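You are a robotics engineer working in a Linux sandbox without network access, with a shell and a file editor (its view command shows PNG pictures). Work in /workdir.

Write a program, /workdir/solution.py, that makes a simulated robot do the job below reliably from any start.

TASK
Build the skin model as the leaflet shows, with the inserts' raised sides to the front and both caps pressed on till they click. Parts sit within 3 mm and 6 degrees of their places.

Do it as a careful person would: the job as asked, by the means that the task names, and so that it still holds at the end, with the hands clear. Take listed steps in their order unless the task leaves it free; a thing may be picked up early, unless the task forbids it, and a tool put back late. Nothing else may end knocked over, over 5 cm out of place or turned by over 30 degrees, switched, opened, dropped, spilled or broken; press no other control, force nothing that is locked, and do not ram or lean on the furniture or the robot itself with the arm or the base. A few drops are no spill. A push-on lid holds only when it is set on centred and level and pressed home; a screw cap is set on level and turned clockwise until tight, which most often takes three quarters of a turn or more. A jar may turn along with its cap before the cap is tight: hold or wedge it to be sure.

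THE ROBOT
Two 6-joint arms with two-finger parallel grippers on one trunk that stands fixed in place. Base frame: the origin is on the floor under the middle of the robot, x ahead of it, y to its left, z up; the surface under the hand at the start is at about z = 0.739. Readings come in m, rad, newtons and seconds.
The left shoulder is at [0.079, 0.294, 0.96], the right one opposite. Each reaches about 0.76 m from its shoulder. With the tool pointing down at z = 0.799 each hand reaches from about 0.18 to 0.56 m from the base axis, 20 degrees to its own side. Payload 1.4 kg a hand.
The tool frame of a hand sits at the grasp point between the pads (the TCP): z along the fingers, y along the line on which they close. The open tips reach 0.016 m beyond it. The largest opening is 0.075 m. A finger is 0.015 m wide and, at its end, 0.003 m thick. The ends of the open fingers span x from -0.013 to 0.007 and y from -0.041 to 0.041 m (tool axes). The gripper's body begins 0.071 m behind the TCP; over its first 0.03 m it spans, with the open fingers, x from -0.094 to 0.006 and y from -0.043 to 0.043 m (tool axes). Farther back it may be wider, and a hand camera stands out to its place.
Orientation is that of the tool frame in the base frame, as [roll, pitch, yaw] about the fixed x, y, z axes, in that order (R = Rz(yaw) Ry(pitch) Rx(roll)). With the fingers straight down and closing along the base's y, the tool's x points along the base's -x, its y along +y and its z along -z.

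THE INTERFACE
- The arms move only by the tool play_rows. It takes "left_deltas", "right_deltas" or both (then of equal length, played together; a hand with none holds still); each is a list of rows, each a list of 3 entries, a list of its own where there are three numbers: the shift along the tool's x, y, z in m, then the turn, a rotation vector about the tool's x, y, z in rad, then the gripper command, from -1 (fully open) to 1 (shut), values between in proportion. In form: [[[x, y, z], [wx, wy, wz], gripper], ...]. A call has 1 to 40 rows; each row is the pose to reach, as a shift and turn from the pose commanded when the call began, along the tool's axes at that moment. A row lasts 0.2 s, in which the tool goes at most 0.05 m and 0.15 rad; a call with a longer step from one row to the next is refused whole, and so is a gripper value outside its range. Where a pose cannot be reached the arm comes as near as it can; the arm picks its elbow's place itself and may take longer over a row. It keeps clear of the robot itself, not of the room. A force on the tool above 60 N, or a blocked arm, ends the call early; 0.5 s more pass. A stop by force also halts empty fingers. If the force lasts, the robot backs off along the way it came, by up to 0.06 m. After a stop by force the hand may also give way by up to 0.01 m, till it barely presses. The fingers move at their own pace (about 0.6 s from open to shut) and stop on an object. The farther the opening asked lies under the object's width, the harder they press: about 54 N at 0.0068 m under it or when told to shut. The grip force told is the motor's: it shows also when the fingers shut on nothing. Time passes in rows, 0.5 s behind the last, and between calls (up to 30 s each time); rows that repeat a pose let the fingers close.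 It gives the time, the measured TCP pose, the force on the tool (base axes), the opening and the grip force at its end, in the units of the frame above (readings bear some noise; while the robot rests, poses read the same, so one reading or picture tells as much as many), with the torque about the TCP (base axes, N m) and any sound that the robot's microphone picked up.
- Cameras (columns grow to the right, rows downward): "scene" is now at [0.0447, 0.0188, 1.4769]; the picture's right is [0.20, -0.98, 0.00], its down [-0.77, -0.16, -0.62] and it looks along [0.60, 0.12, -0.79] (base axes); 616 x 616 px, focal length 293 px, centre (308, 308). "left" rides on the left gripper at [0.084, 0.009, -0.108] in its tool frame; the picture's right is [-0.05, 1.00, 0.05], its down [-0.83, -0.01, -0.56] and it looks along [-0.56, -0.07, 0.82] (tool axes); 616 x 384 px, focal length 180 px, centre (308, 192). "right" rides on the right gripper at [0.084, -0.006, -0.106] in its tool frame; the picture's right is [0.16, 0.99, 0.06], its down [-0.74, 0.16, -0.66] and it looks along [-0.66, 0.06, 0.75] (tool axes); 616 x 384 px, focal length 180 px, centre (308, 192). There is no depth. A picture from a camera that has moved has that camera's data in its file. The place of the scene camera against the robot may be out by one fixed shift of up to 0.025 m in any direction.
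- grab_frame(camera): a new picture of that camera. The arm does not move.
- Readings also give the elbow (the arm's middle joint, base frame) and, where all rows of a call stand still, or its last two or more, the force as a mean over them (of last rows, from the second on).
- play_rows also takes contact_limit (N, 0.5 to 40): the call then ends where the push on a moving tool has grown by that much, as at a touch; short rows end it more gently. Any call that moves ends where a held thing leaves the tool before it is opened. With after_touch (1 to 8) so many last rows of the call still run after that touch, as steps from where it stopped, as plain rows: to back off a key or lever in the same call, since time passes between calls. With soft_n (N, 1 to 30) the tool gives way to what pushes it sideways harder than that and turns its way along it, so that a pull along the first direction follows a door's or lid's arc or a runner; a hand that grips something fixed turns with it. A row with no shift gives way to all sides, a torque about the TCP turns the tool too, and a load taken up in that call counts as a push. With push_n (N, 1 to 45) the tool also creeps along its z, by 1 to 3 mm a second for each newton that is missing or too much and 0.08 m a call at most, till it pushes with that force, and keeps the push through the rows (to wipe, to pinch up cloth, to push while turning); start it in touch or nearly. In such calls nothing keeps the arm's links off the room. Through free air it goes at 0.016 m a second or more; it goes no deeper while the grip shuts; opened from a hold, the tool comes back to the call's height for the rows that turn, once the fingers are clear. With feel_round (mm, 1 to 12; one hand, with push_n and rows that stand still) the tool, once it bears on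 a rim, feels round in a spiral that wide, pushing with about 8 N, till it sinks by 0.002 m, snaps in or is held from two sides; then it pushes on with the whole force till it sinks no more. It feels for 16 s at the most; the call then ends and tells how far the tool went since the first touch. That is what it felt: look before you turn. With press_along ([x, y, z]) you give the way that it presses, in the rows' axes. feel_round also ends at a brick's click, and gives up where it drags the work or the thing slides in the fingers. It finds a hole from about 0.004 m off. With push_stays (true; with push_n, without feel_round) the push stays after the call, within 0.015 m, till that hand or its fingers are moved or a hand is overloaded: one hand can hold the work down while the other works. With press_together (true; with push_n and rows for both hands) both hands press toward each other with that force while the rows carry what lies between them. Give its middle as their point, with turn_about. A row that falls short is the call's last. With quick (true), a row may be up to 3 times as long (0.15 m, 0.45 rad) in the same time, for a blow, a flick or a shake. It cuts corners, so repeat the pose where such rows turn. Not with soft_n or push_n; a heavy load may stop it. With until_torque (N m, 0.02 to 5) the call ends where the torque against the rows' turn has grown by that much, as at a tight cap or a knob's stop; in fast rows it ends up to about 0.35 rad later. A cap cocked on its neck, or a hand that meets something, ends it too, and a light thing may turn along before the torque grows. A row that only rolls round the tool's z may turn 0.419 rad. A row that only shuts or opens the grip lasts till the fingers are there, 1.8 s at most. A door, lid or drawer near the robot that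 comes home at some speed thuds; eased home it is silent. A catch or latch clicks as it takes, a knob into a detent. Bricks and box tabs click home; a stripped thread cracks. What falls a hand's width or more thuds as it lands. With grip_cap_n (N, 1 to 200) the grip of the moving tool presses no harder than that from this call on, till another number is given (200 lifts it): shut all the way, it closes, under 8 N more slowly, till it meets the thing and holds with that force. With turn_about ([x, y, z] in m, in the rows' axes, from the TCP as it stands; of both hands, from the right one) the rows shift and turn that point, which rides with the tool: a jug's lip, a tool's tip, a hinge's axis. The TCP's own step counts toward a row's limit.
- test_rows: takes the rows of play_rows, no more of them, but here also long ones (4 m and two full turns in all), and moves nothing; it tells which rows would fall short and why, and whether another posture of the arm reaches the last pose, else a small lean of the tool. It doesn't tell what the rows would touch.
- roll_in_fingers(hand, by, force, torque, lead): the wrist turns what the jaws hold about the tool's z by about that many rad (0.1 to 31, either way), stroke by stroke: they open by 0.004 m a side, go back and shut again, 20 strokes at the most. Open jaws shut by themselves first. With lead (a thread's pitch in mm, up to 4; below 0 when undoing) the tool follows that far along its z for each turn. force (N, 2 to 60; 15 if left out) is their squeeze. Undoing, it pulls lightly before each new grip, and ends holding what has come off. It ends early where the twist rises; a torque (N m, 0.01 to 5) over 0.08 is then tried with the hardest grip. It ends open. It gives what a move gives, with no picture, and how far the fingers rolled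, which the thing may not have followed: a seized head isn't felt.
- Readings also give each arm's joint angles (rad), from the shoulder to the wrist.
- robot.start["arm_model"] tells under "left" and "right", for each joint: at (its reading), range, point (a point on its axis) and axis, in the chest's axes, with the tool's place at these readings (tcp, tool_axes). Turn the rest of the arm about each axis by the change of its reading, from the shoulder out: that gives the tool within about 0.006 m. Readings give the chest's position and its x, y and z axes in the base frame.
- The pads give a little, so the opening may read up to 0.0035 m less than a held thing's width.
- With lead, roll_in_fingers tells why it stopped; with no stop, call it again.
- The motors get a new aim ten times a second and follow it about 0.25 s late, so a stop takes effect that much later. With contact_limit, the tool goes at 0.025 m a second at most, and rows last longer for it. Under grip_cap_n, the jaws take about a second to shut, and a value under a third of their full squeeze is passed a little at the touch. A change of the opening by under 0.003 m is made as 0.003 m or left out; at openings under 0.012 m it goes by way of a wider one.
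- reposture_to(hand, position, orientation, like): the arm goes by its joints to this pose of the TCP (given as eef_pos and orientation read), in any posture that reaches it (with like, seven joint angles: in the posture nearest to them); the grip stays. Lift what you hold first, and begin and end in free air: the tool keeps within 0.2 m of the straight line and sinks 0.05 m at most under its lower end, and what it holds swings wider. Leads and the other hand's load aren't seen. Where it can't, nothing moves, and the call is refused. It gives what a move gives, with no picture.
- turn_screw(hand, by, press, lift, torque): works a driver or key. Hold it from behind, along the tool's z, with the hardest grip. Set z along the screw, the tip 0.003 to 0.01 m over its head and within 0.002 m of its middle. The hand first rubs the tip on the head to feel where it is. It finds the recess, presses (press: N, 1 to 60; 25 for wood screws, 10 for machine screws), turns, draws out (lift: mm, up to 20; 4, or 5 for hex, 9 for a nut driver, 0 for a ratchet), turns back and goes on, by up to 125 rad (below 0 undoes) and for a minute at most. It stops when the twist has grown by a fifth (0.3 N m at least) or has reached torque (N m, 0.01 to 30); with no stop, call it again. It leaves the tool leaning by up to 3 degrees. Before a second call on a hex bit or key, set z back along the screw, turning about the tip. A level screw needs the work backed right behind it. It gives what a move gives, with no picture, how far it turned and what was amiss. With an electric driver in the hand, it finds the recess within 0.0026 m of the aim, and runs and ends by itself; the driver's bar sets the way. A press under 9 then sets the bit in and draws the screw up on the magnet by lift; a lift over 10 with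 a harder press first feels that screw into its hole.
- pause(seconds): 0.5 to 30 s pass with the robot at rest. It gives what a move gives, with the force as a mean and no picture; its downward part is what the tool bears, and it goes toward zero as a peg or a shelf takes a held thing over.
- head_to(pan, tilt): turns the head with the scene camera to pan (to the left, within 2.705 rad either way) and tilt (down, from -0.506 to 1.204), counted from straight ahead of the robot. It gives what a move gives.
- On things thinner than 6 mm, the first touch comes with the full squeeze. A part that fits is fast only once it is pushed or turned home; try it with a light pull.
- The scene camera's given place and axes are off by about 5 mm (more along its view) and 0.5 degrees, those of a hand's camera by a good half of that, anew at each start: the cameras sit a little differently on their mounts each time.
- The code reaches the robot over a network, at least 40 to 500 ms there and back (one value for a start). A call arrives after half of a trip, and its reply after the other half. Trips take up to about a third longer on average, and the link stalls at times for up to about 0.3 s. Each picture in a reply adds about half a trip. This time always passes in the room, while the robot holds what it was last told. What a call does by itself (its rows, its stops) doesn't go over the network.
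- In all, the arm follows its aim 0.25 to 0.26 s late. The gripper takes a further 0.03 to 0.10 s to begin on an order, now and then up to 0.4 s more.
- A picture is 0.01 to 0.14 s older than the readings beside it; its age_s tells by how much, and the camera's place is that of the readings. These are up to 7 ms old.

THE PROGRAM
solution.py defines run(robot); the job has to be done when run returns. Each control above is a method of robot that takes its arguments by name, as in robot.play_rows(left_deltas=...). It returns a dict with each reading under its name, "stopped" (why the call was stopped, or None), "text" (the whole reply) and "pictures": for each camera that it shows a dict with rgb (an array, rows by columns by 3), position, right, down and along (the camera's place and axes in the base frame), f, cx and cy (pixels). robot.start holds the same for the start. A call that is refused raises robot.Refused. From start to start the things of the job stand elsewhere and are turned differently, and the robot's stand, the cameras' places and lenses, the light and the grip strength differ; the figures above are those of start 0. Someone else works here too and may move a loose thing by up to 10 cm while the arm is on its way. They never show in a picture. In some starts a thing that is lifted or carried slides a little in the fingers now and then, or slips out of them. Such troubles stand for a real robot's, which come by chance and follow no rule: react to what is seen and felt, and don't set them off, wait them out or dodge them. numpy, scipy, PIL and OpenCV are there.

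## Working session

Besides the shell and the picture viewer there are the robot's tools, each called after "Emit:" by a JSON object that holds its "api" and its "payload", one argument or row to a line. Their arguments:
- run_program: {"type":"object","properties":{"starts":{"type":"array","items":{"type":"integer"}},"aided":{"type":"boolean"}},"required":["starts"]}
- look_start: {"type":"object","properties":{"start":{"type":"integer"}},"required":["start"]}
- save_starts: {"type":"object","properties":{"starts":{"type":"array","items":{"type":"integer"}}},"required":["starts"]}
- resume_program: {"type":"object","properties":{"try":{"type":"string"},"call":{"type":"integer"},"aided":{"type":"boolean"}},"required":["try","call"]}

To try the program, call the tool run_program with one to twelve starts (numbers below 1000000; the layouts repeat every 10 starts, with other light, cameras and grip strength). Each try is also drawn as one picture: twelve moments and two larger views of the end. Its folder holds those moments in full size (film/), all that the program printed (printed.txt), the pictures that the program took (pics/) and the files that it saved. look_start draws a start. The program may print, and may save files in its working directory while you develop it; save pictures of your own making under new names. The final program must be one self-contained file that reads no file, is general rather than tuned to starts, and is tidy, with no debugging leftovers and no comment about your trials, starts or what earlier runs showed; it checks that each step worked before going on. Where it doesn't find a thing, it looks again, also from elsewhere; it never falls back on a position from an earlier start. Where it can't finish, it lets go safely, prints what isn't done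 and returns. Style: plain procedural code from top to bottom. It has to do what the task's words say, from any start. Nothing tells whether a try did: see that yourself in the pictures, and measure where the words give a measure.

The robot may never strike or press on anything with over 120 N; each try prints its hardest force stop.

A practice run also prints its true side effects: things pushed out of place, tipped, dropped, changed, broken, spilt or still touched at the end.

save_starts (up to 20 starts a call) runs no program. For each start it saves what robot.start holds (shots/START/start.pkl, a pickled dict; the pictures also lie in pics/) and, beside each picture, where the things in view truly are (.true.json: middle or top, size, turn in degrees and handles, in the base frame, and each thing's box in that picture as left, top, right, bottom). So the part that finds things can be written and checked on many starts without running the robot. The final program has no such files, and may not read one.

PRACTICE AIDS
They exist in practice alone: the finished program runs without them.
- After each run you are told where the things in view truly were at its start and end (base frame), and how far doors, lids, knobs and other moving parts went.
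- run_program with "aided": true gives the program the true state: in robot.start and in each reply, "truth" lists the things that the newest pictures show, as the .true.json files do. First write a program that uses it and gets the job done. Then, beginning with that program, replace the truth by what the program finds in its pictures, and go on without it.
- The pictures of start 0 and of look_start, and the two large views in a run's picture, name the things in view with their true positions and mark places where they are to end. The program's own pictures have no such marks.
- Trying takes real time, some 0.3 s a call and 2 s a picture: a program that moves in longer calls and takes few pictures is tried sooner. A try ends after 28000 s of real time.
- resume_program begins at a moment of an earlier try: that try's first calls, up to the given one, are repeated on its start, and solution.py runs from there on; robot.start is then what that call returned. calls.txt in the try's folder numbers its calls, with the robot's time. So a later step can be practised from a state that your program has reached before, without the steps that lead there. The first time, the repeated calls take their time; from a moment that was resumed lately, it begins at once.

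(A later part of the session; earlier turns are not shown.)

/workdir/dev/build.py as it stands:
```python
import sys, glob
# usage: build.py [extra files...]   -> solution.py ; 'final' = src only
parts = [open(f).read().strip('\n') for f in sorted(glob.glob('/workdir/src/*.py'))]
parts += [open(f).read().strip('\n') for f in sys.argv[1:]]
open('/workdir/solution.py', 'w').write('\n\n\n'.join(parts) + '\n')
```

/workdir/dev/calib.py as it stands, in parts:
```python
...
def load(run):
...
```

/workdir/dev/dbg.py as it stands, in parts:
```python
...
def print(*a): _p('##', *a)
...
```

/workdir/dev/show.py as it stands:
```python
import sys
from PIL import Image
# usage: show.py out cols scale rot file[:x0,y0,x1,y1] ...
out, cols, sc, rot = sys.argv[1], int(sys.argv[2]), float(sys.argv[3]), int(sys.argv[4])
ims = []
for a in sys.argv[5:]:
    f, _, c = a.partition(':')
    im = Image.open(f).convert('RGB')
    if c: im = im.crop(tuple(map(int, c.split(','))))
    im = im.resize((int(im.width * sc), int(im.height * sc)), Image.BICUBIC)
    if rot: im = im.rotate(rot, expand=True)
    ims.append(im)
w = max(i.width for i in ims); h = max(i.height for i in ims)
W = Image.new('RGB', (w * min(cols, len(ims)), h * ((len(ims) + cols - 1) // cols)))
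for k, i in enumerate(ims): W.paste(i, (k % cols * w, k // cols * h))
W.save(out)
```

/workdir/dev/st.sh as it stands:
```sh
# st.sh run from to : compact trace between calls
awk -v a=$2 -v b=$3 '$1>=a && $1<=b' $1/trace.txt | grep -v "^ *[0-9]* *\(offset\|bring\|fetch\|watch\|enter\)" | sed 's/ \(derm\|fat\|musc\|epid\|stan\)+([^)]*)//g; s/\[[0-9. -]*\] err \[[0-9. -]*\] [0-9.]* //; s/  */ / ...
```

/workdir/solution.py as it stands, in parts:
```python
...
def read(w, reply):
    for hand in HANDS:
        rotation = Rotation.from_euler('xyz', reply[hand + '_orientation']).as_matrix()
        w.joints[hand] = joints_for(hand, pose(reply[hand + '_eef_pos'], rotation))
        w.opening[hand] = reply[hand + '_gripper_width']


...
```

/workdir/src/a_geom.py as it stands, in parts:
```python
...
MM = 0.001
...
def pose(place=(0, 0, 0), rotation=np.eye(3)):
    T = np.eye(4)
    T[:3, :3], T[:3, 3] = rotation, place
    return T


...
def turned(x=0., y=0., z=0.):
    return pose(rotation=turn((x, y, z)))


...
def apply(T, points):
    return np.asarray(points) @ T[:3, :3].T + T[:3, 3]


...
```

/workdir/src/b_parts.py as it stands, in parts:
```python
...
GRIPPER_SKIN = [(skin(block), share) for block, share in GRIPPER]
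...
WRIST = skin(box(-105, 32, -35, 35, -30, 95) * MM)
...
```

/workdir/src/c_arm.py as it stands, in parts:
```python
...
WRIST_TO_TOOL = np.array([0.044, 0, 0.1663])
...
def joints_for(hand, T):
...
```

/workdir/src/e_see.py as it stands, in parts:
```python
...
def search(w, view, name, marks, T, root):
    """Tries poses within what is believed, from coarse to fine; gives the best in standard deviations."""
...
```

Emit:
{"api": "run_program", "payload": {
  "starts": [90,91,93,94,95,97,98,99],
  "aided": true
}}

```text
start 90: the program ran to its end; ended at 652 s after 250 calls; force stops 0; side effects: skin oil was dropped, not set down; picture: runs/031_start90/film.png
truly, at the start (base frame, m): skin model stand middle [0.517, 0.113, 0.803], turned -83.0 degrees; muscle layer middle [0.471, 0.369, 0.752], turned -90.0 degrees; fat layer middle [0.555, 0.368, 0.757], turned -92.0 degrees; dermis layer middle [0.639, 0.367, 0.763], turned -90.0 degrees; epidermis layer middle [0.625, -0.178, 0.75], turned -91.0 degrees; hair follicle insert middle [0.54, -0.104, 0.782], turned -86.0 degrees; oil gland insert middle [0.462, -0.254, 0.761], turned -93.0 degrees; sweat gland insert middle [0.461, -0.154, 0.761], turned -93.0 degrees; hair follicle insert middle [0.541, -0.253, 0.782], turned -91.0 degrees; nerve ending insert middle [0.461, -0.204, 0.761], turned -92.0 degrees; mole cap middle [0.54, -0.153, 0.751], turned -90.0 degrees; pimple cap middle [0.541, -0.204, 0.751], turned -90.0 degrees; blue plug middle [0.421, -0.414, 0.745], turned 82.0 degrees; blue plug middle [0.421, -0.388, 0.745], turned 83.0 degrees; yellow plug middle [0.445, -0.431, 0.745], turned -71.0 degrees; yellow plug middle [0.447, -0.373, 0.745], turned 84.0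 degrees
truly, at the end (base frame, m): skin model stand middle [0.338, 0.02, 0.803], turned -90.0 degrees; muscle layer middle [0.338, 0.02, 0.767], turned -89.0 degrees; fat layer middle [0.338, 0.021, 0.79], turned -89.0 degrees; dermis layer middle [0.337, 0.021, 0.825], turned -90.0 degrees; epidermis layer middle [0.625, -0.178, 0.75], turned -91.0 degrees; hair follicle insert middle [0.54, -0.104, 0.782], turned -86.0 degrees; oil gland insert middle [0.343, 0.044, 0.852], turned -118.0 degrees; sweat gland insert middle [0.322, 0.021, 0.827], turned -90.0 degrees; hair follicle insert middle [0.541, -0.253, 0.782], turned -91.0 degrees; nerve ending insert middle [0.322, -0.038, 0.827], turned -90.0 degrees; mole cap middle [0.54, -0.153, 0.751], turned -90.0 degrees; pimple cap middle [0.541, -0.204, 0.751], turned -90.0 degrees; blue plug middle [0.421, -0.414, 0.745], turned 82.0 degrees; blue plug middle [0.421, -0.388, 0.745], turned 83.0 degrees; yellow plug middle [0.445, -0.431, 0.745], turned -71.0 degrees; insert tray middle [0.541, -0.179, 0.745], turned -90.0 degrees
MB 373 cpu 30 looks 73 ['44 muscle slipped out of the fingers.', '115 dermis slipped out of the fingers.', '242 oil gland slipped out of the fingers', '248 oil gland lies where the fingers can']

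start 91: the program ran to its end; ended at 711 s after 283 calls; force stops 0; side effects: skin muscle was dropped, not set down; picture: runs/031_start91/film.png
truly, at the start (base frame, m): skin model stand middle [0.557, 0.004, 0.81], turned -101.0 degrees; muscle layer middle [0.49, 0.319, 0.759], turned -86.0 degrees; fat layer middle [0.573, 0.323, 0.765], turned -88.0 degrees; dermis layer middle [0.656, 0.327, 0.771], turned -87.0 degrees; epidermis layer middle [0.633, -0.25, 0.757], turned -92.0 degrees; hair follicle insert middle [0.55, -0.17, 0.79], turned -87.0 degrees; oil gland insert middle [0.471, -0.329, 0.769], turned -94.0 degrees; sweat gland insert middle [0.472, -0.222, 0.769], turned -93.0 degrees; hair follicle insert middle [0.549, -0.329, 0.79], turned -91.0 degrees; nerve ending insert middle [0.471, -0.276, 0.769], turned -92.0 degrees; mole cap middle [0.55, -0.223, 0.758], turned -90.0 degrees; pimple cap middle [0.549, -0.276, 0.758], turned -90.0 degrees; blue plug middle [0.428, -0.503, 0.753], turned 82.0 degrees; blue plug middle [0.429, -0.477, 0.753], turned 84.0 degrees; yellow plug middle [0.453, -0.519, 0.753], turned -71.0 degrees; yellow plug middle [0.454, -0.461, 0.753], turned 84.0 degrees
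truly, at the end (base frame, m): skin model stand middle [0.342, 0.016, 0.81], turned -91.0 degrees; muscle layer middle [0.342, 0.016, 0.774], turned -91.0 degrees; fat layer middle [0.342, 0.017, 0.797], turned -91.0 degrees; dermis layer middle [0.342, 0.016, 0.831], turned -91.0 degrees; epidermis layer middle [0.633, -0.25, 0.757], turned -92.0 degrees; hair follicle insert middle [0.55, -0.17, 0.79], turned -87.0 degrees; oil gland insert middle [0.327, 0.045, 0.833], turned -91.0 degrees; sweat gland insert middle [0.326, 0.017, 0.833], turned -91.0 degrees; hair follicle insert middle [0.549, -0.329, 0.79], turned -91.0 degrees; nerve ending insert middle [0.326, -0.04, 0.833], turned -90.0 degrees; mole cap middle [0.55, -0.223, 0.758], turned -90.0 degrees; pimple cap middle [0.549, -0.276, 0.758], turned -90.0 degrees; insert tray middle [0.55, -0.25, 0.753], turned -90.0 degrees; green plug middle [0.506, -0.431, 0.753], turned -88.0 degrees; orange plug middle [0.531, -0.416, 0.753], turned 85.0 degrees; red plug middle [0.48, -0.446, 0.753], turned -80.0 degrees
truly, parts that move: ring light dimmer dial turns from 0 (shut) to 180 (open) degrees: 180 at the start, 180 to 180 on the way, 180 at the end
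MB 379 cpu 32 looks 81 ['43 muscle slipped out of the fingers.', '61 fat slipped out of the fingers.', '74 fat slipped out of the fingers.', '216 oil gland slipped out of the fingers']

start 93: the program ran to its end; ended at 334 s after 96 calls; force stops 0; side effects: none; picture: runs/031_start93/film.png
truly, at the start (base frame, m): skin model stand middle [0.486, 0.006, 0.805], turned -101.0 degrees; muscle layer middle [0.5, 0.316, 0.753], turned -81.0 degrees; fat layer middle [0.582, 0.328, 0.759], turned -83.0 degrees; dermis layer middle [0.663, 0.34, 0.765], turned -81.0 degrees; epidermis layer middle [0.617, -0.264, 0.751], turned -94.0 degrees; hair follicle insert middle [0.537, -0.187, 0.784], turned -89.0 degrees; oil gland insert middle [0.455, -0.334, 0.762], turned -95.0 degrees; sweat gland insert middle [0.458, -0.233, 0.762], turned -95.0 degrees; hair follicle insert middle [0.532, -0.336, 0.784], turned -93.0 degrees; nerve ending insert middle [0.456, -0.284, 0.762], turned -94.0 degrees; mole cap middle [0.536, -0.236, 0.752], turned -92.0 degrees; pimple cap middle [0.534, -0.287, 0.752], turned -92.0 degrees; blue plug middle [0.405, -0.489, 0.747], turned 80.0 degrees; blue plug middle [0.406, -0.463, 0.747], turned 81.0 degrees; yellow plug middle [0.429, -0.507, 0.747], turned -72.0 degrees; yellow plug middle [0.432, -0.449, 0.747], turned 82.0 degrees
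truly, at the end (base frame, m): skin model stand middle [0.334, 0.009, 0.805], turned -91.0 degrees; muscle layer middle [0.214, 0.018, 0.749], turned -93.0 degrees; fat layer middle [0.582, 0.328, 0.759], turned -83.0 degrees; dermis layer middle [0.663, 0.34, 0.765], turned -81.0 degrees; epidermis layer middle [0.617, -0.264, 0.751], turned -94.0 degrees; hair follicle insert middle [0.537, -0.187, 0.784], turned -89.0 degrees; oil gland insert middle [0.455, -0.334, 0.762], turned -95.0 degrees; sweat gland insert middle [0.458, -0.233, 0.762], turned -95.0 degrees; hair follicle insert middle [0.532, -0.336, 0.784], turned -93.0 degrees; nerve ending insert middle [0.456, -0.284, 0.762], turned -94.0 degrees; mole cap middle [0.536, -0.236, 0.752], turned -92.0 degrees; pimple cap middle [0.534, -0.287, 0.752], turned -92.0 degrees; blue plug middle [0.405, -0.489, 0.747], turned 80.0 degrees; blue plug middle [0.406, -0.463, 0.747], turned 81.0 degrees; yellow plug middle [0.429, -0.507, 0.747], turned -72.0 degrees; yellow plug middle [0.432, -0.449, 0.747], turned 82.0 degrees
truly, parts that move: ring light dimmer dial turns from 0 (shut) to 180 (open) degrees: 0 at the start, 0 to 0 on the way, 0 at the end
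MB 372 cpu 24 looks 26 ['74 left arm did not get where it was sen', '76 muscle lies where the fingers cannot ', '80 left arm did not get where it was sen', '82 muscle lies where the fingers cannot ', '86 left arm did not get where it was sen', '90 left arm did not get where it was sen', '95 right arm did not get where it was se', '96 ## Not fitted: muscle, fat, dermis, n']

start 94: the program ran to its end; ended at 666 s after 275 calls; force stops 0; side effects: skin sweat on the floor; picture: runs/031_start94/film.png
truly, at the start (base frame, m): skin model stand middle [0.414, 0.107, 0.811], turned -65.0 degrees; muscle layer middle [0.388, 0.42, 0.759], turned -93.0 degrees; fat layer middle [0.471, 0.414, 0.765], turned -95.0 degrees; dermis layer middle [0.554, 0.409, 0.771], turned -93.0 degrees; epidermis layer middle [0.604, -0.148, 0.757], turned -78.0 degrees; hair follicle insert middle [0.506, -0.093, 0.79], turned -73.0 degrees; oil gland insert middle [0.465, -0.26, 0.769], turned -80.0 degrees; sweat gland insert middle [0.441, -0.161, 0.769], turned -80.0 degrees; hair follicle insert middle [0.541, -0.242, 0.79], turned -78.0 degrees; nerve ending insert middle [0.453, -0.211, 0.769], turned -79.0 degrees; mole cap middle [0.517, -0.143, 0.758], turned -77.0 degrees; pimple cap middle [0.529, -0.193, 0.758], turned -77.0 degrees; blue plug middle [0.446, -0.425, 0.753], turned 88.0 degrees; blue plug middle [0.443, -0.399, 0.753], turned 57.0 degrees; yellow plug middle [0.473, -0.438, 0.753], turned -55.0 degrees; yellow plug middle [0.466, -0.38, 0.753], turned 90.0 degrees
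truly, at the end (base frame, m): skin model stand middle [0.347, 0.061, 0.811], turned -91.0 degrees; muscle layer middle [0.347, 0.062, 0.775], turned -91.0 degrees; fat layer middle [0.348, 0.062, 0.798], turned -91.0 degrees; dermis layer middle [0.346, 0.061, 0.833], turned -91.0 degrees; epidermis layer middle [0.604, -0.148, 0.757], turned -78.0 degrees; hair follicle insert middle [0.506, -0.093, 0.79], turned -73.0 degrees; oil gland insert middle [0.331, 0.091, 0.835], turned -91.0 degrees; hair follicle insert middle [0.541, -0.242, 0.79], turned -78.0 degrees; nerve ending insert middle [0.33, 0.003, 0.835], turned -91.0 degrees; mole cap middle [0.517, -0.143, 0.758], turned -77.0 degrees; pimple cap middle [0.529, -0.193, 0.758], turned -77.0 degrees; layer tray middle [0.471, 0.414, 0.752], turned -94.0 degrees; insert tray middle [0.523, -0.168, 0.752], turned -77.0 degrees; skin model leaflet middle [0.778, 0.135, 0.879], turned -83.0 degrees
MB 385 cpu 47 looks 92 ['43 muscle slipped out of the fingers.', '82 fat slipped out of the fingers.', '166 sweat gland slipped out of the finge', '198 fingers missed the sweat gland.', '212 fingers missed the sweat gland.', '233 sweat gland was not found.', '238 sweat gland is not where it was.', '248 sweat gland is not where it was.']

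start 95: the program ran to its end; ended at 1554 s after 406 calls; force stops 0; side effects: none; picture: runs/031_start95/film.png
truly, at the start (base frame, m): skin model stand middle [0.482, 0.072, 0.813], turned -114.0 degrees; muscle layer middle [0.494, 0.387, 0.761], turned -99.0 degrees; fat layer middle [0.572, 0.372, 0.767], turned -101.0 degrees; dermis layer middle [0.651, 0.358, 0.773], turned -100.0 degrees; epidermis layer middle [0.581, -0.212, 0.759], turned -100.0 degrees; hair follicle insert middle [0.514, -0.122, 0.793], turned -95.0 degrees; oil gland insert middle [0.415, -0.266, 0.771], turned -102.0 degrees; sweat gland insert middle [0.432, -0.162, 0.771], turned -102.0 degrees; hair follicle insert middle [0.49, -0.278, 0.793], turned -100.0 degrees; nerve ending insert middle [0.423, -0.215, 0.771], turned -101.0 degrees; mole cap middle [0.506, -0.174, 0.76], turned -99.0 degrees; pimple cap middle [0.498, -0.226, 0.76], turned -99.0 degrees; blue plug middle [0.365, -0.426, 0.755], turned 77.0 degrees; blue plug middle [0.369, -0.4, 0.755], turned 79.0 degrees; yellow plug middle [0.389, -0.445, 0.755], turned -73.0 degrees; red plug middle [0.412, -0.464, 0.755], turned -88.0 degrees
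truly, at the end (base frame, m): 
MB 383 cpu 111 looks 137 ['213 muscle was not found.', '247 muscle was not found.', '281 muscle was not found.', '316 muscle was not found.', '348 muscle was not found.', '382 muscle was not found.', '405 right arm did not get where it was s', '406 ## Not fitted: muscle, fat, dermis, ']

start 97: the program ran to its end; ended at 641 s after 297 calls; force stops 0; side effects: none; picture: runs/031_start97/film.png
truly, at the start (base frame, m): skin model stand middle [0.478, 0.12, 0.799], turned -117.0 degrees; muscle layer middle [0.437, 0.399, 0.747], turned -93.0 degrees; fat layer middle [0.518, 0.393, 0.753], turned -95.0 degrees; dermis layer middle [0.599, 0.388, 0.759], turned -93.0 degrees; epidermis layer middle [0.577, -0.178, 0.745], turned -93.0 degrees; hair follicle insert middle [0.498, -0.1, 0.778], turned -88.0 degrees; oil gland insert middle [0.417, -0.249, 0.757], turned -95.0 degrees; sweat gland insert middle [0.42, -0.148, 0.757], turned -95.0 degrees; hair follicle insert middle [0.494, -0.251, 0.778], turned -93.0 degrees; nerve ending insert middle [0.419, -0.199, 0.757], turned -94.0 degrees; mole cap middle [0.497, -0.15, 0.746], turned -92.0 degrees; pimple cap middle [0.495, -0.201, 0.746], turned -92.0 degrees; blue plug middle [0.375, -0.406, 0.741], turned -77.0 degrees; blue plug middle [0.376, -0.38, 0.741], turned -82.0 degrees; yellow plug middle [0.4, -0.423, 0.741], turned -69.0 degrees; yellow plug middle [0.402, -0.365, 0.741], turned 66.0 degrees
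truly, at the end (base frame, m): skin model stand middle [0.347, 0.081, 0.799], turned -92.0 degrees; muscle layer middle [0.348, 0.08, 0.763], turned -92.0 degrees; fat layer middle [0.348, 0.081, 0.786], turned 88.0 degrees; dermis layer middle [0.347, 0.082, 0.821], turned -92.0 degrees; epidermis layer middle [0.577, -0.178, 0.745], turned -93.0 degrees; hair follicle insert middle [0.498, -0.1, 0.778], turned -88.0 degrees; oil gland insert middle [0.333, 0.111, 0.823], turned -93.0 degrees; sweat gland insert middle [0.332, 0.083, 0.823], turned -92.0 degrees; hair follicle insert middle [0.494, -0.251, 0.778], turned -93.0 degrees; nerve ending insert middle [0.33, 0.025, 0.823], turned -92.0 degrees; mole cap middle [0.497, -0.15, 0.746], turned -92.0 degrees; pimple cap middle [0.495, -0.201, 0.746], turned -92.0 degrees; insert tray middle [0.496, -0.175, 0.74], turned -92.0 degrees; orange plug middle [0.478, -0.319, 0.741], turned 86.0 degrees; green plug middle [0.453, -0.335, 0.741], turned -89.0 degrees; red plug middle [0.427, -0.35, 0.741], turned -82.0 degrees
MB 369 cpu 30 looks 85 ['21 stand slipped out of the fingers.', '79 muscle slipped out of the fingers.', '120 fat slipped out of the fingers.', '249 oil gland slipped out of the fingers']

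start 98: the program ran to its end; ended at 2624 s after 715 calls; force stops 0; side effects: skin muscle on the floor; picture: runs/031_start98/film.png
truly, at the start (base frame, m): skin model stand middle [0.514, 0.04, 0.799], turned -88.0 degrees; muscle layer middle [0.512, 0.312, 0.749], turned -93.0 degrees; fat layer middle [0.593, 0.306, 0.755], turned -95.0 degrees; dermis layer middle [0.675, 0.301, 0.76], turned -93.0 degrees; epidermis layer middle [0.666, -0.272, 0.747], turned -94.0 degrees; hair follicle insert middle [0.588, -0.193, 0.779], turned -89.0 degrees; oil gland insert middle [0.504, -0.338, 0.758], turned -96.0 degrees; sweat gland insert middle [0.509, -0.239, 0.758], turned -96.0 degrees; hair follicle insert middle [0.581, -0.342, 0.779], turned -94.0 degrees; nerve ending insert middle [0.506, -0.289, 0.758], turned -95.0 degrees; mole cap middle [0.586, -0.243, 0.748], turned -93.0 degrees; pimple cap middle [0.583, -0.293, 0.748], turned -93.0 degrees; blue plug middle [0.469, -0.489, 0.743], turned 82.0 degrees; blue plug middle [0.469, -0.515, 0.743], turned 81.0 degrees; yellow plug middle [0.495, -0.473, 0.743], turned 83.0 degrees; yellow plug middle [0.494, -0.532, 0.743], turned -65.0 degrees
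truly, at the end (base frame, m): skin model stand middle [0.337, 0.017, 0.799], turned -90.0 degrees; fat layer middle [0.593, 0.306, 0.755], turned -95.0 degrees; dermis layer middle [0.675, 0.301, 0.76], turned -93.0 degrees; epidermis layer middle [0.666, -0.272, 0.747], turned -94.0 degrees; hair follicle insert middle [0.588, -0.193, 0.779], turned -89.0 degrees; oil gland insert middle [0.504, -0.338, 0.758], turned -96.0 degrees; sweat gland insert middle [0.509, -0.239, 0.758], turned -96.0 degrees; hair follicle insert middle [0.581, -0.342, 0.779], turned -94.0 degrees; nerve ending insert middle [0.506, -0.289, 0.758], turned -95.0 degrees; mole cap middle [0.586, -0.243, 0.748], turned -93.0 degrees; pimple cap middle [0.583, -0.293, 0.748], turned -93.0 degrees; blue plug middle [0.469, -0.515, 0.743], turned 81.0 degrees; blue plug middle [0.469, -0.489, 0.743], turned 82.0 degrees; yellow plug middle [0.494, -0.532, 0.743], turned -65.0 degrees; yellow plug middle [0.495, -0.473, 0.743], turned 83.0 degrees; red plug middle [0.519, -0.548, 0.743], turned -74.0 degrees
MB 346 cpu 319 looks 315 ['373 muscle was not found.', '437 muscle was not found.', '515 muscle was not found.', '607 muscle was not found.', '662 muscle was not found.', '703 muscle was not found.', '714 muscle is not where it was.', '715 ## Not fitted: muscle, fat, dermis, ']

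start 99: the program ran to its end; ended at 748 s after 311 calls; force stops 0; side effects: none; picture: runs/031_start99/film.png
truly, at the start (base frame, m): skin model stand middle [0.479, 0.059, 0.793], turned -62.0 degrees; muscle layer middle [0.483, 0.336, 0.743], turned -84.0 degrees; fat layer middle [0.565, 0.343, 0.749], turned -86.0 degrees; dermis layer middle [0.647, 0.35, 0.755], turned -85.0 degrees; epidermis layer middle [0.642, -0.181, 0.742], turned -85.0 degrees; hair follicle insert middle [0.552, -0.113, 0.773], turned -80.0 degrees; oil gland insert middle [0.492, -0.275, 0.752], turned -87.0 degrees; sweat gland insert middle [0.481, -0.173, 0.752], turned -87.0 degrees; hair follicle insert middle [0.569, -0.266, 0.773], turned -85.0 degrees; nerve ending insert middle [0.487, -0.224, 0.752], turned -86.0 degrees; mole cap middle [0.558, -0.164, 0.742], turned -84.0 degrees; pimple cap middle [0.563, -0.216, 0.742], turned -84.0 degrees; blue plug middle [0.478, -0.437, 0.737], turned 86.0 degrees; blue plug middle [0.476, -0.411, 0.737], turned 87.0 degrees; yellow plug middle [0.504, -0.451, 0.737], turned -61.0 degrees; red plug middle [0.53, -0.465, 0.737], turned -69.0 degrees
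truly, at the end (base frame, m): skin model stand middle [0.345, 0.014, 0.793], turned -91.0 degrees; muscle layer middle [0.345, 0.015, 0.758], turned -91.0 degrees; fat layer middle [0.345, 0.015, 0.78], turned -91.0 degrees; dermis layer middle [0.344, 0.015, 0.814], turned -91.0 degrees; epidermis layer middle [0.642, -0.181, 0.742], turned -85.0 degrees; hair follicle insert middle [0.552, -0.113, 0.773], turned -80.0 degrees; oil gland insert middle [0.33, 0.043, 0.816], turned -91.0 degrees; hair follicle insert middle [0.569, -0.266, 0.773], turned -85.0 degrees; nerve ending insert middle [0.329, -0.041, 0.816], turned -92.0 degrees; mole cap middle [0.558, -0.164, 0.742], turned -84.0 degrees; pimple cap middle [0.563, -0.216, 0.742], turned -84.0 degrees; layer tray middle [0.565, 0.343, 0.737], turned -85.0 degrees; insert tray middle [0.561, -0.19, 0.737], turned -84.0 degrees
MB 350 cpu 48 looks 98 ['119 dermis slipped out of the fingers.', '133 fingers missed the dermis.', '252 sweat gland slipped out of the finge', '262 sweat gland lies where the fingers c', '267 sweat gland is not where it was.', '273 sweat gland is not where it was.', '281 sweat gland is not where it was.', '287 sweat gland is not where it was.']
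```

```bash
cd /workdir; grep -c hardest runs/031*/trace.txt | grep -v :0; sh dev/st.sh runs/031_start95 38 70 | grep -v "down\|grip\|park" | head -30; awk '$1>=40' runs/031_start93/trace.txt | grep -v "grip\|bring\|fetch\|offset" | sed 's/  */ /g' | cut -c1-250 | (head -30; echo ...; tail -8)
```

```text
 39 move l F [-4. -1. -2.] 
 39 fit_in left muscle
 41 ==== DROP muscle 28 33
 44 ## Trying again: the muscle slipped out of the fingers.
 44 locate muscle
 48 look r
 48 on_seat False [(0.14, 0.0, 2.1), (0.14, 0.0, 0.8), (0.21, 0.0, 2.0)]
 48 find muscle False
 48 find muscle False
 48 seek
 50 look s
 50 find muscle True [186. -15. 805.] -90 80
 51 !! None ["right hand out of reach, approached as far as the arm can: row 35 (row 35: the arm would meet the robot's body; short by 0.004
 54 look r musc-(0.50 0.07 3.9 x4 n332)
 54 find muscle False
 54 find muscle False
 54 seek
 56 look s
 56 find muscle True [189. -12. 784.] 91 80
 57 !! None ["right hand out of reach, approached as far as the arm can: row 32 (row 32: the arm would meet the robot's body; short by 0.014
 60 look r musc-(0.41 0.00 4.2 x4 n384)
 60 find muscle False
 60 find muscle False
 60 seek
 63 look s
 63 find muscle True [186. -2. 805.] 91 80
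 65 look r musc-(0.53 0.33 4.5 x4 n385)
 65 find muscle False
 65 find muscle False
 65 seek
 40 down l [250. 501. 995.] err [-0.1 0.9 -0.7] 0.3 F [-0. -0. 2.] 
 41 down r [356. 32. 908.] err [-0.1 1.2 1.8] 0.1 F [0. 0. 2.] 
 43 look r stan+(0.63 0.99 2.0 x2 n298)
 43 on_seat False [(0.08, 0.0, 3.8), (0.08, 0.0, 0.9), (0.18, 0.0, 1.9)]
 43 find muscle False ([0.214, 0.018, 0.749], -93.0, 180)
 43 find muscle False ([0.214, 0.018, 0.749], -93.0, 180)
 43 seek
 43 park left
 43 park right
 44 down r [ 249. -500. 994.] err [-1.2 -0.1 -2.3] 0.7 F [-0. 0. 1.] 
 45 look s stan+(0.97 1.00 0.9 x2 n139) fat+(0.89 0.99 0.7 x2 n161) epid+(0.90 0.99 0.7 x2 n154) derm+(0.69 0.99 1.6 x2 n254)
 45 find muscle True [219. 25. 754.] 88 0 ([0.214, 0.018, 0.749], -93.0, 180)
 46 down l [241. 16. 826.] err [-0.1 -1.2 1.1] 0.4 F [-0. 0. 1.] 
 48 look l musc-(0.28 0.40 1.0 x4 n537) stan+(0.65 0.65 2.3 x2 n180)
 48 find muscle False ([0.214, 0.018, 0.749], -93.0, 180)
 48 find muscle False ([0.214, 0.018, 0.749], -93.0, 180)
 48 seek
 48 park left
 49 down l [250. 499. 995.] err [-0.2 -0.8 -0.6] 0.5 F [2. 0. 2.] 
 49 park right
 50 look s stan+(0.97 1.00 0.4 x2 n139) fat+(0.90 0.99 0.6 x2 n161) epid+(0.91 0.99 0.6 x2 n154) derm+(0.68 0.99 1.4 x2 n254)
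 50 find muscle True [216. 24. 756.] 89 0 ([0.214, 0.018, 0.749], -93.0, 180)
 51 down l [230. 6. 828.] err [-0.5 -0. 1.6] 0.6 F [ 1. -0. 1.] 
 52 look l musc+(0.98 0.66 2.3 x2 n486) stan+(0.98 0.99 2.0 x2 n269)
 52 plan_rearrangement muscle
 52 pick muscle left
 53 !! None ["left hand out of reach, approached as far as the arm can: row 10 (row 10: the arm would meet the robot's body; short by 0.003 m and 0.087 rad)"]
 54 ## Trying again: the left arm did not get where it was sent.
 54 locate muscle
 55 down l [234. 11. 826.] err [-1.1 0.4 0.4] 0.3 F [ 0. -1. 1.] 
...
```

```bash
cd /workdir && ./py dev/show.py t/b.png 3 2 0 $(ls runs/031_start95/film/11_*):180,260,400,440 $(ls runs/031_start93/film/11_*):180,260,400,440 $(ls runs/031_start99/film/11_*):180,260,400,440; tail -12 runs/031_start93/trace.txt | cut -c1-260
```

```text
  92  plan_rearrangement muscle
  92  pick muscle right
  92   park left
  93    down l [251. 500. 995.] err [ 1.1  0.2 -1.2] 0.1 F [ 0. -0.  1.]  
  94   !! None ["right hand out of reach, approached as far as the arm can: row 33 (row 33: the arm would meet the robot's body; short by 0.003 m and 0.0 rad)"]
  95 ## Trying again: the right arm did not get where it was sent.
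  95 park left
  95 park right
  96  down r [ 250. -500.  995.] err [ 0.3  0.2 -1.4] 0.3 F [ 0. -1.  1.]  
  96 park left
  96 park right
  96 ## Not fitted: muscle, fat, dermis, nerve ending, sweat gland, oil gland, right hair, left hair, epidermis, mole, pimple.
```

View /workdir/t/b.png

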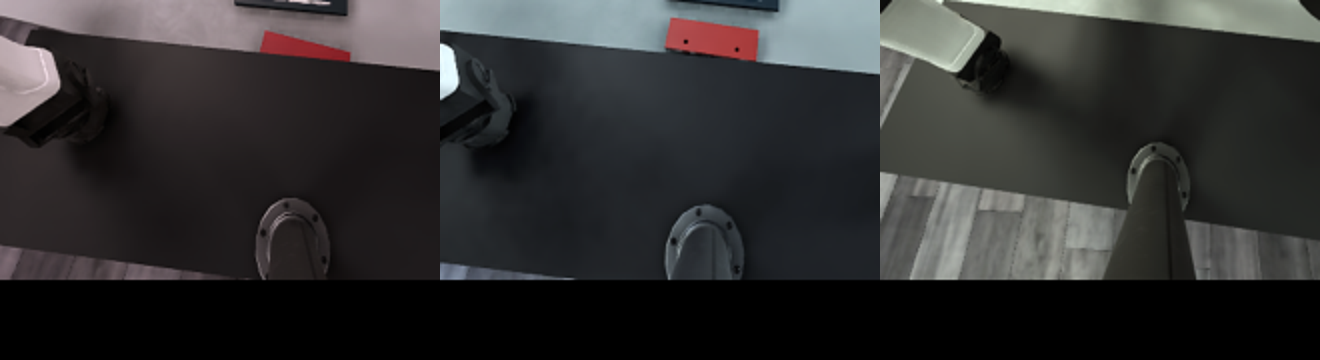

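```bash
cd /workdir && cat > /tmp/q3.py <<'EOF'
import sys, re; sys.path.insert(0,'/workdir/dev')
from lib import *
def gaps(hand, T):
    swing, *bends = joints_for(hand, T)[:4]
    W = apply(pose(apply(T, -WRIST_TO_TOOL)) @ turned(z=swing) @ turned(y=sum(bends)), WRIST)
    out = []
    for P in [apply(T, p) for p, s in GRIPPER_SKIN if not s] + [W, apply(T, np.concatenate([p + [0, s * 0.075, 0] for p, s in GRIPPER_SKIN if s]))]:
        dx = P[:, 0] - 0.13; dz = np.maximum(P[:, 2] - 0.89, 0.86 - P[:, 2])
        out.append(round((np.hypot(np.maximum(dx, 0), np.maximum(dz, 0)) + np.minimum(np.maximum(dx, dz), 0)).min() / MM))
    return out
good = []
for run_ in sorted(glob.glob('runs/02[1-79]*') + glob.glob('runs/03*')):
    if not os.path.exists(run_ + '/log.pkl'): continue
    seen = set()
    for n, k, kw, r in pickle.load(open(run_ + '/log.pkl', 'rb'))['calls']:
        if k != 'play_rows': continue
        h = 'left' if 'left_deltas' in kw else 'right'
        T = pose(r[h + '_eef_pos'], Rotation.from_euler('xyz', r[h + '_orientation']).as_matrix())
        if "robot's body" in r['text']:
            key = tuple((T[:3, 3] * 50).round())
            rows = re.search(r'as the arm can: (.*?) \(', r['text'])[1]
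            if key not in seen: print(run_[5:], n, h[0], rows, len(kw[h + '_deltas']), T[:3, 3], gaps(h, T), joints_for(h, T).round(1))
            seen.add(key)
        elif T[0, 3] < 0.27 and T[2, 3] < 0.93: good.append(gaps(h, T))
print(len(good), np.sort(good, 0)[:4])
EOF
./py /tmp/q3.py | cut -c1-170 | tail -50
```

```text
023_start50 223 r row 18 30 [ 0.17 -0.32  0.94] [116, 158, 141, 189, 40] [-0.3 -0.5  0.8  1.2 -0.   0.2]
023_start50 231 r row 3 16 [ 0.18 -0.31  0.95] [122, 165, 140, 196, 50] [-0.1 -0.6  0.8  1.2  0.   0.2]
023_start50 235 r row 3 15 [ 0.18 -0.3   0.95] [124, 167, 139, 198, 54] [-0.1 -0.6  0.8  1.2  0.   0.1]
023_start50 241 r row 2 14 [ 0.18 -0.29  0.95] [127, 170, 138, 201, 59] [ 0.  -0.6  0.8  1.2  0.   0.2]
027_start84 199 l row 36 39 [ 0.25 -0.08  0.82] [17, 44, 159, 70, 19] [-1.2  0.7 -0.1  0.9  0.   1.3]
027_start84 316 l row 35 37 [ 0.25 -0.08  0.82] [14, 44, 158, 71, 17] [-1.2  0.7 -0.1  0.9  0.   1.3]
027_start86 40 l row 6 15 [0.37 0.05 0.86] [168, 166, 53, 155, 187] [-0.8  0.3  0.5  0.2  0.5 -0.7]
031_start93 53 l row 10 19 [0.22 0.01 0.83] [39, 67, 53, 87, 20] [-1.1  0.4  0.3  0.7  0.   0.3]
031_start93 66 r row 28 36 [ 0.23 -0.    0.84] [45, 64, 73, 85, 25] [ 1.2  0.5  0.2  0.9 -0.2 -0.4]
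031_start93 73 l row 11 21 [0.22 0.01 0.83] [40, 67, 50, 87, 21] [-1.1  0.4  0.3  0.7  0.   0.3]
031_start93 79 l row 12 21 [0.22 0.01 0.83] [41, 66, 52, 85, 21] [-1.1  0.4  0.3  0.7  0.   0.3]
031_start93 89 l row 12 26 [0.22 0.   0.83] [40, 63, 51, 83, 21] [-1.2  0.7  0.   1.   0.1  0.1]
031_start95 51 r row 35 36 [0.19 0.01 0.88] [56, 99, 55, 127, 22] [ 1.1  0.2  0.4  0.7 -0.   0.2]
031_start95 57 r row 32 36 [0.2  0.01 0.88] [55, 98, 53, 127, 20] [ 1.1  0.2  0.4  0.7  0.  -0.1]
031_start95 68 r row 33 35 [0.18 0.02 0.88] [54, 96, 57, 125, 8] [ 1.2  0.3  0.4  0.7  0.1 -0.3]
031_start95 93 r row 27 36 [ 0.2  -0.01  0.88] [53, 96, 51, 124, 23] [ 1.1  0.2  0.5  0.7  0.  -0. ]
031_start95 111 r row 36 38 [0.21 0.01 0.83] [34, 64, 7, 86, 21] [ 1.1  0.3  0.5  0.5 -0.1  0.4]
031_start95 113 r row 6 14 [0.2  0.01 0.84] [31, 70, 21, 96, 16] [ 1.1  0.3  0.4  0.6 -0.   0.2]
031_start95 146 r row 28 37 [ 0.2  -0.01  0.86] [44, 86, 40, 114, 21] [1.1 0.2 0.5 0.6 0.  0.1]
031_start95 150 r row 9 13 [0.21 0.01 0.85] [36, 76, 26, 103, 20] [ 1.1  0.3  0.4  0.6 -0.   0.2]
031_start95 301 r row 18 19 [0.21 0.01 0.84] [41, 75, 44, 98, 23] [ 1.1  0.3  0.4  0.6  0.1 -0.3]
031_start95 338 r row 23 35 [ 0.2  -0.05  0.87] [50, 92, 48, 120, 24] [ 1.   0.1  0.6  0.6  0.1 -0.2]
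031_start95 345 r row 37 38 [0.21 0.01 0.83] [35, 64, 6, 86, 22] [ 1.1  0.3  0.5  0.5 -0.1  0.4]
117 [[ 15  54 -14  64  10]
 [ 33  62 -14  64  16]
 [ 34  62  -7  73  16]
 [ 37  64  -5  75  16]]
```

```bash
cd /workdir && ./py dev/build.py && awk 'length > 120' solution.py; grep -n "#" solution.py | grep -v -- "-----" | cut -c1-150; grep -n "print(\|truth\|open(\|pickle" solution.py; ./py - <<'EOF'
import ast, re, builtins
s = open('/workdir/solution.py').read(); t = ast.parse(s)
top = [n.name for n in t.body if isinstance(n, (ast.FunctionDef, ast.ClassDef))] + [x.id for n in t.body if isinstance(n, ast.Assign) for x in n.targets if isinstance(x, ast.Name)]
loads = {n.id for n in ast.walk(t) if isinstance(n, ast.Name) and isinstance(n.ctx, ast.Load)}
print('unused', [n for n in top if n not in loads], 'dups', {n for n in top if top.count(n) > 1})
import symtable, solution
def walk(st):
    for x in st.get_symbols():
        if x.is_global() and not hasattr(solution, x.get_name()) and not hasattr(builtins, x.get_name()) and st.get_name() != 'top': print('undefined', st.get_name(), x.get_name())
    for c in st.get_children(): walk(c)
walk(symtable.symtable(s, 's', 'exec'))
EOF
cp solution.py bak/solution_032.py; md5sum solution.py
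```

```text
94:# Measures are in mm at the kit's nominal size. A part's frame sits in the middle of its underside,
95:# with x to the right as seen from the front, y to the back and z up.
112:# Half length, half depth, height.
116:# Hue and its spread, then the ranges of saturation and of brightness.
122:# Points on a face that are lighter, and points that are darker: they tell which way round a part is.
218:# The gripper in the tool's frame. A finger's sections: x of its back and of its front, thickness, z.
222:# Each block with the share of the opening by which it moves sideways: fingers, body, wrist, camera.
229:# The wrist's housing, from the wrist's middle: x along its link, z along the axis of the hand's sideways swing.
234:# The outline of the open fingers as their own camera sees it.
285:# Frames form a tree. Each has six unknowns; so have each arm's joint errors and the sundries
286:# (the kit's size, and by how much each camera shifts an edge toward its darker side).
922:# Friction keeps each joint short of its command and lets it jump in small moves. So every precise
923:# move is the same stroke from above; how far the joints lag at its end is learnt and allowed for.
1318:# A plan names a hand, its hold (the tool's pose in the part's frame), the opening and the width to be gripped.
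1739:            print(f'Trying again: {mishap}.')
1750:            print(f'While clearing the hands, {mishap}.')
1773:            print(f'Trying again: {mishap}.')
1775:    print(f'Not fitted: {", ".join(missing)}.' if missing else 'The skin model is built.')
unused ['run'] dups set()
6fd71da67570d953ba911a2b72159f3b  solution.py
```

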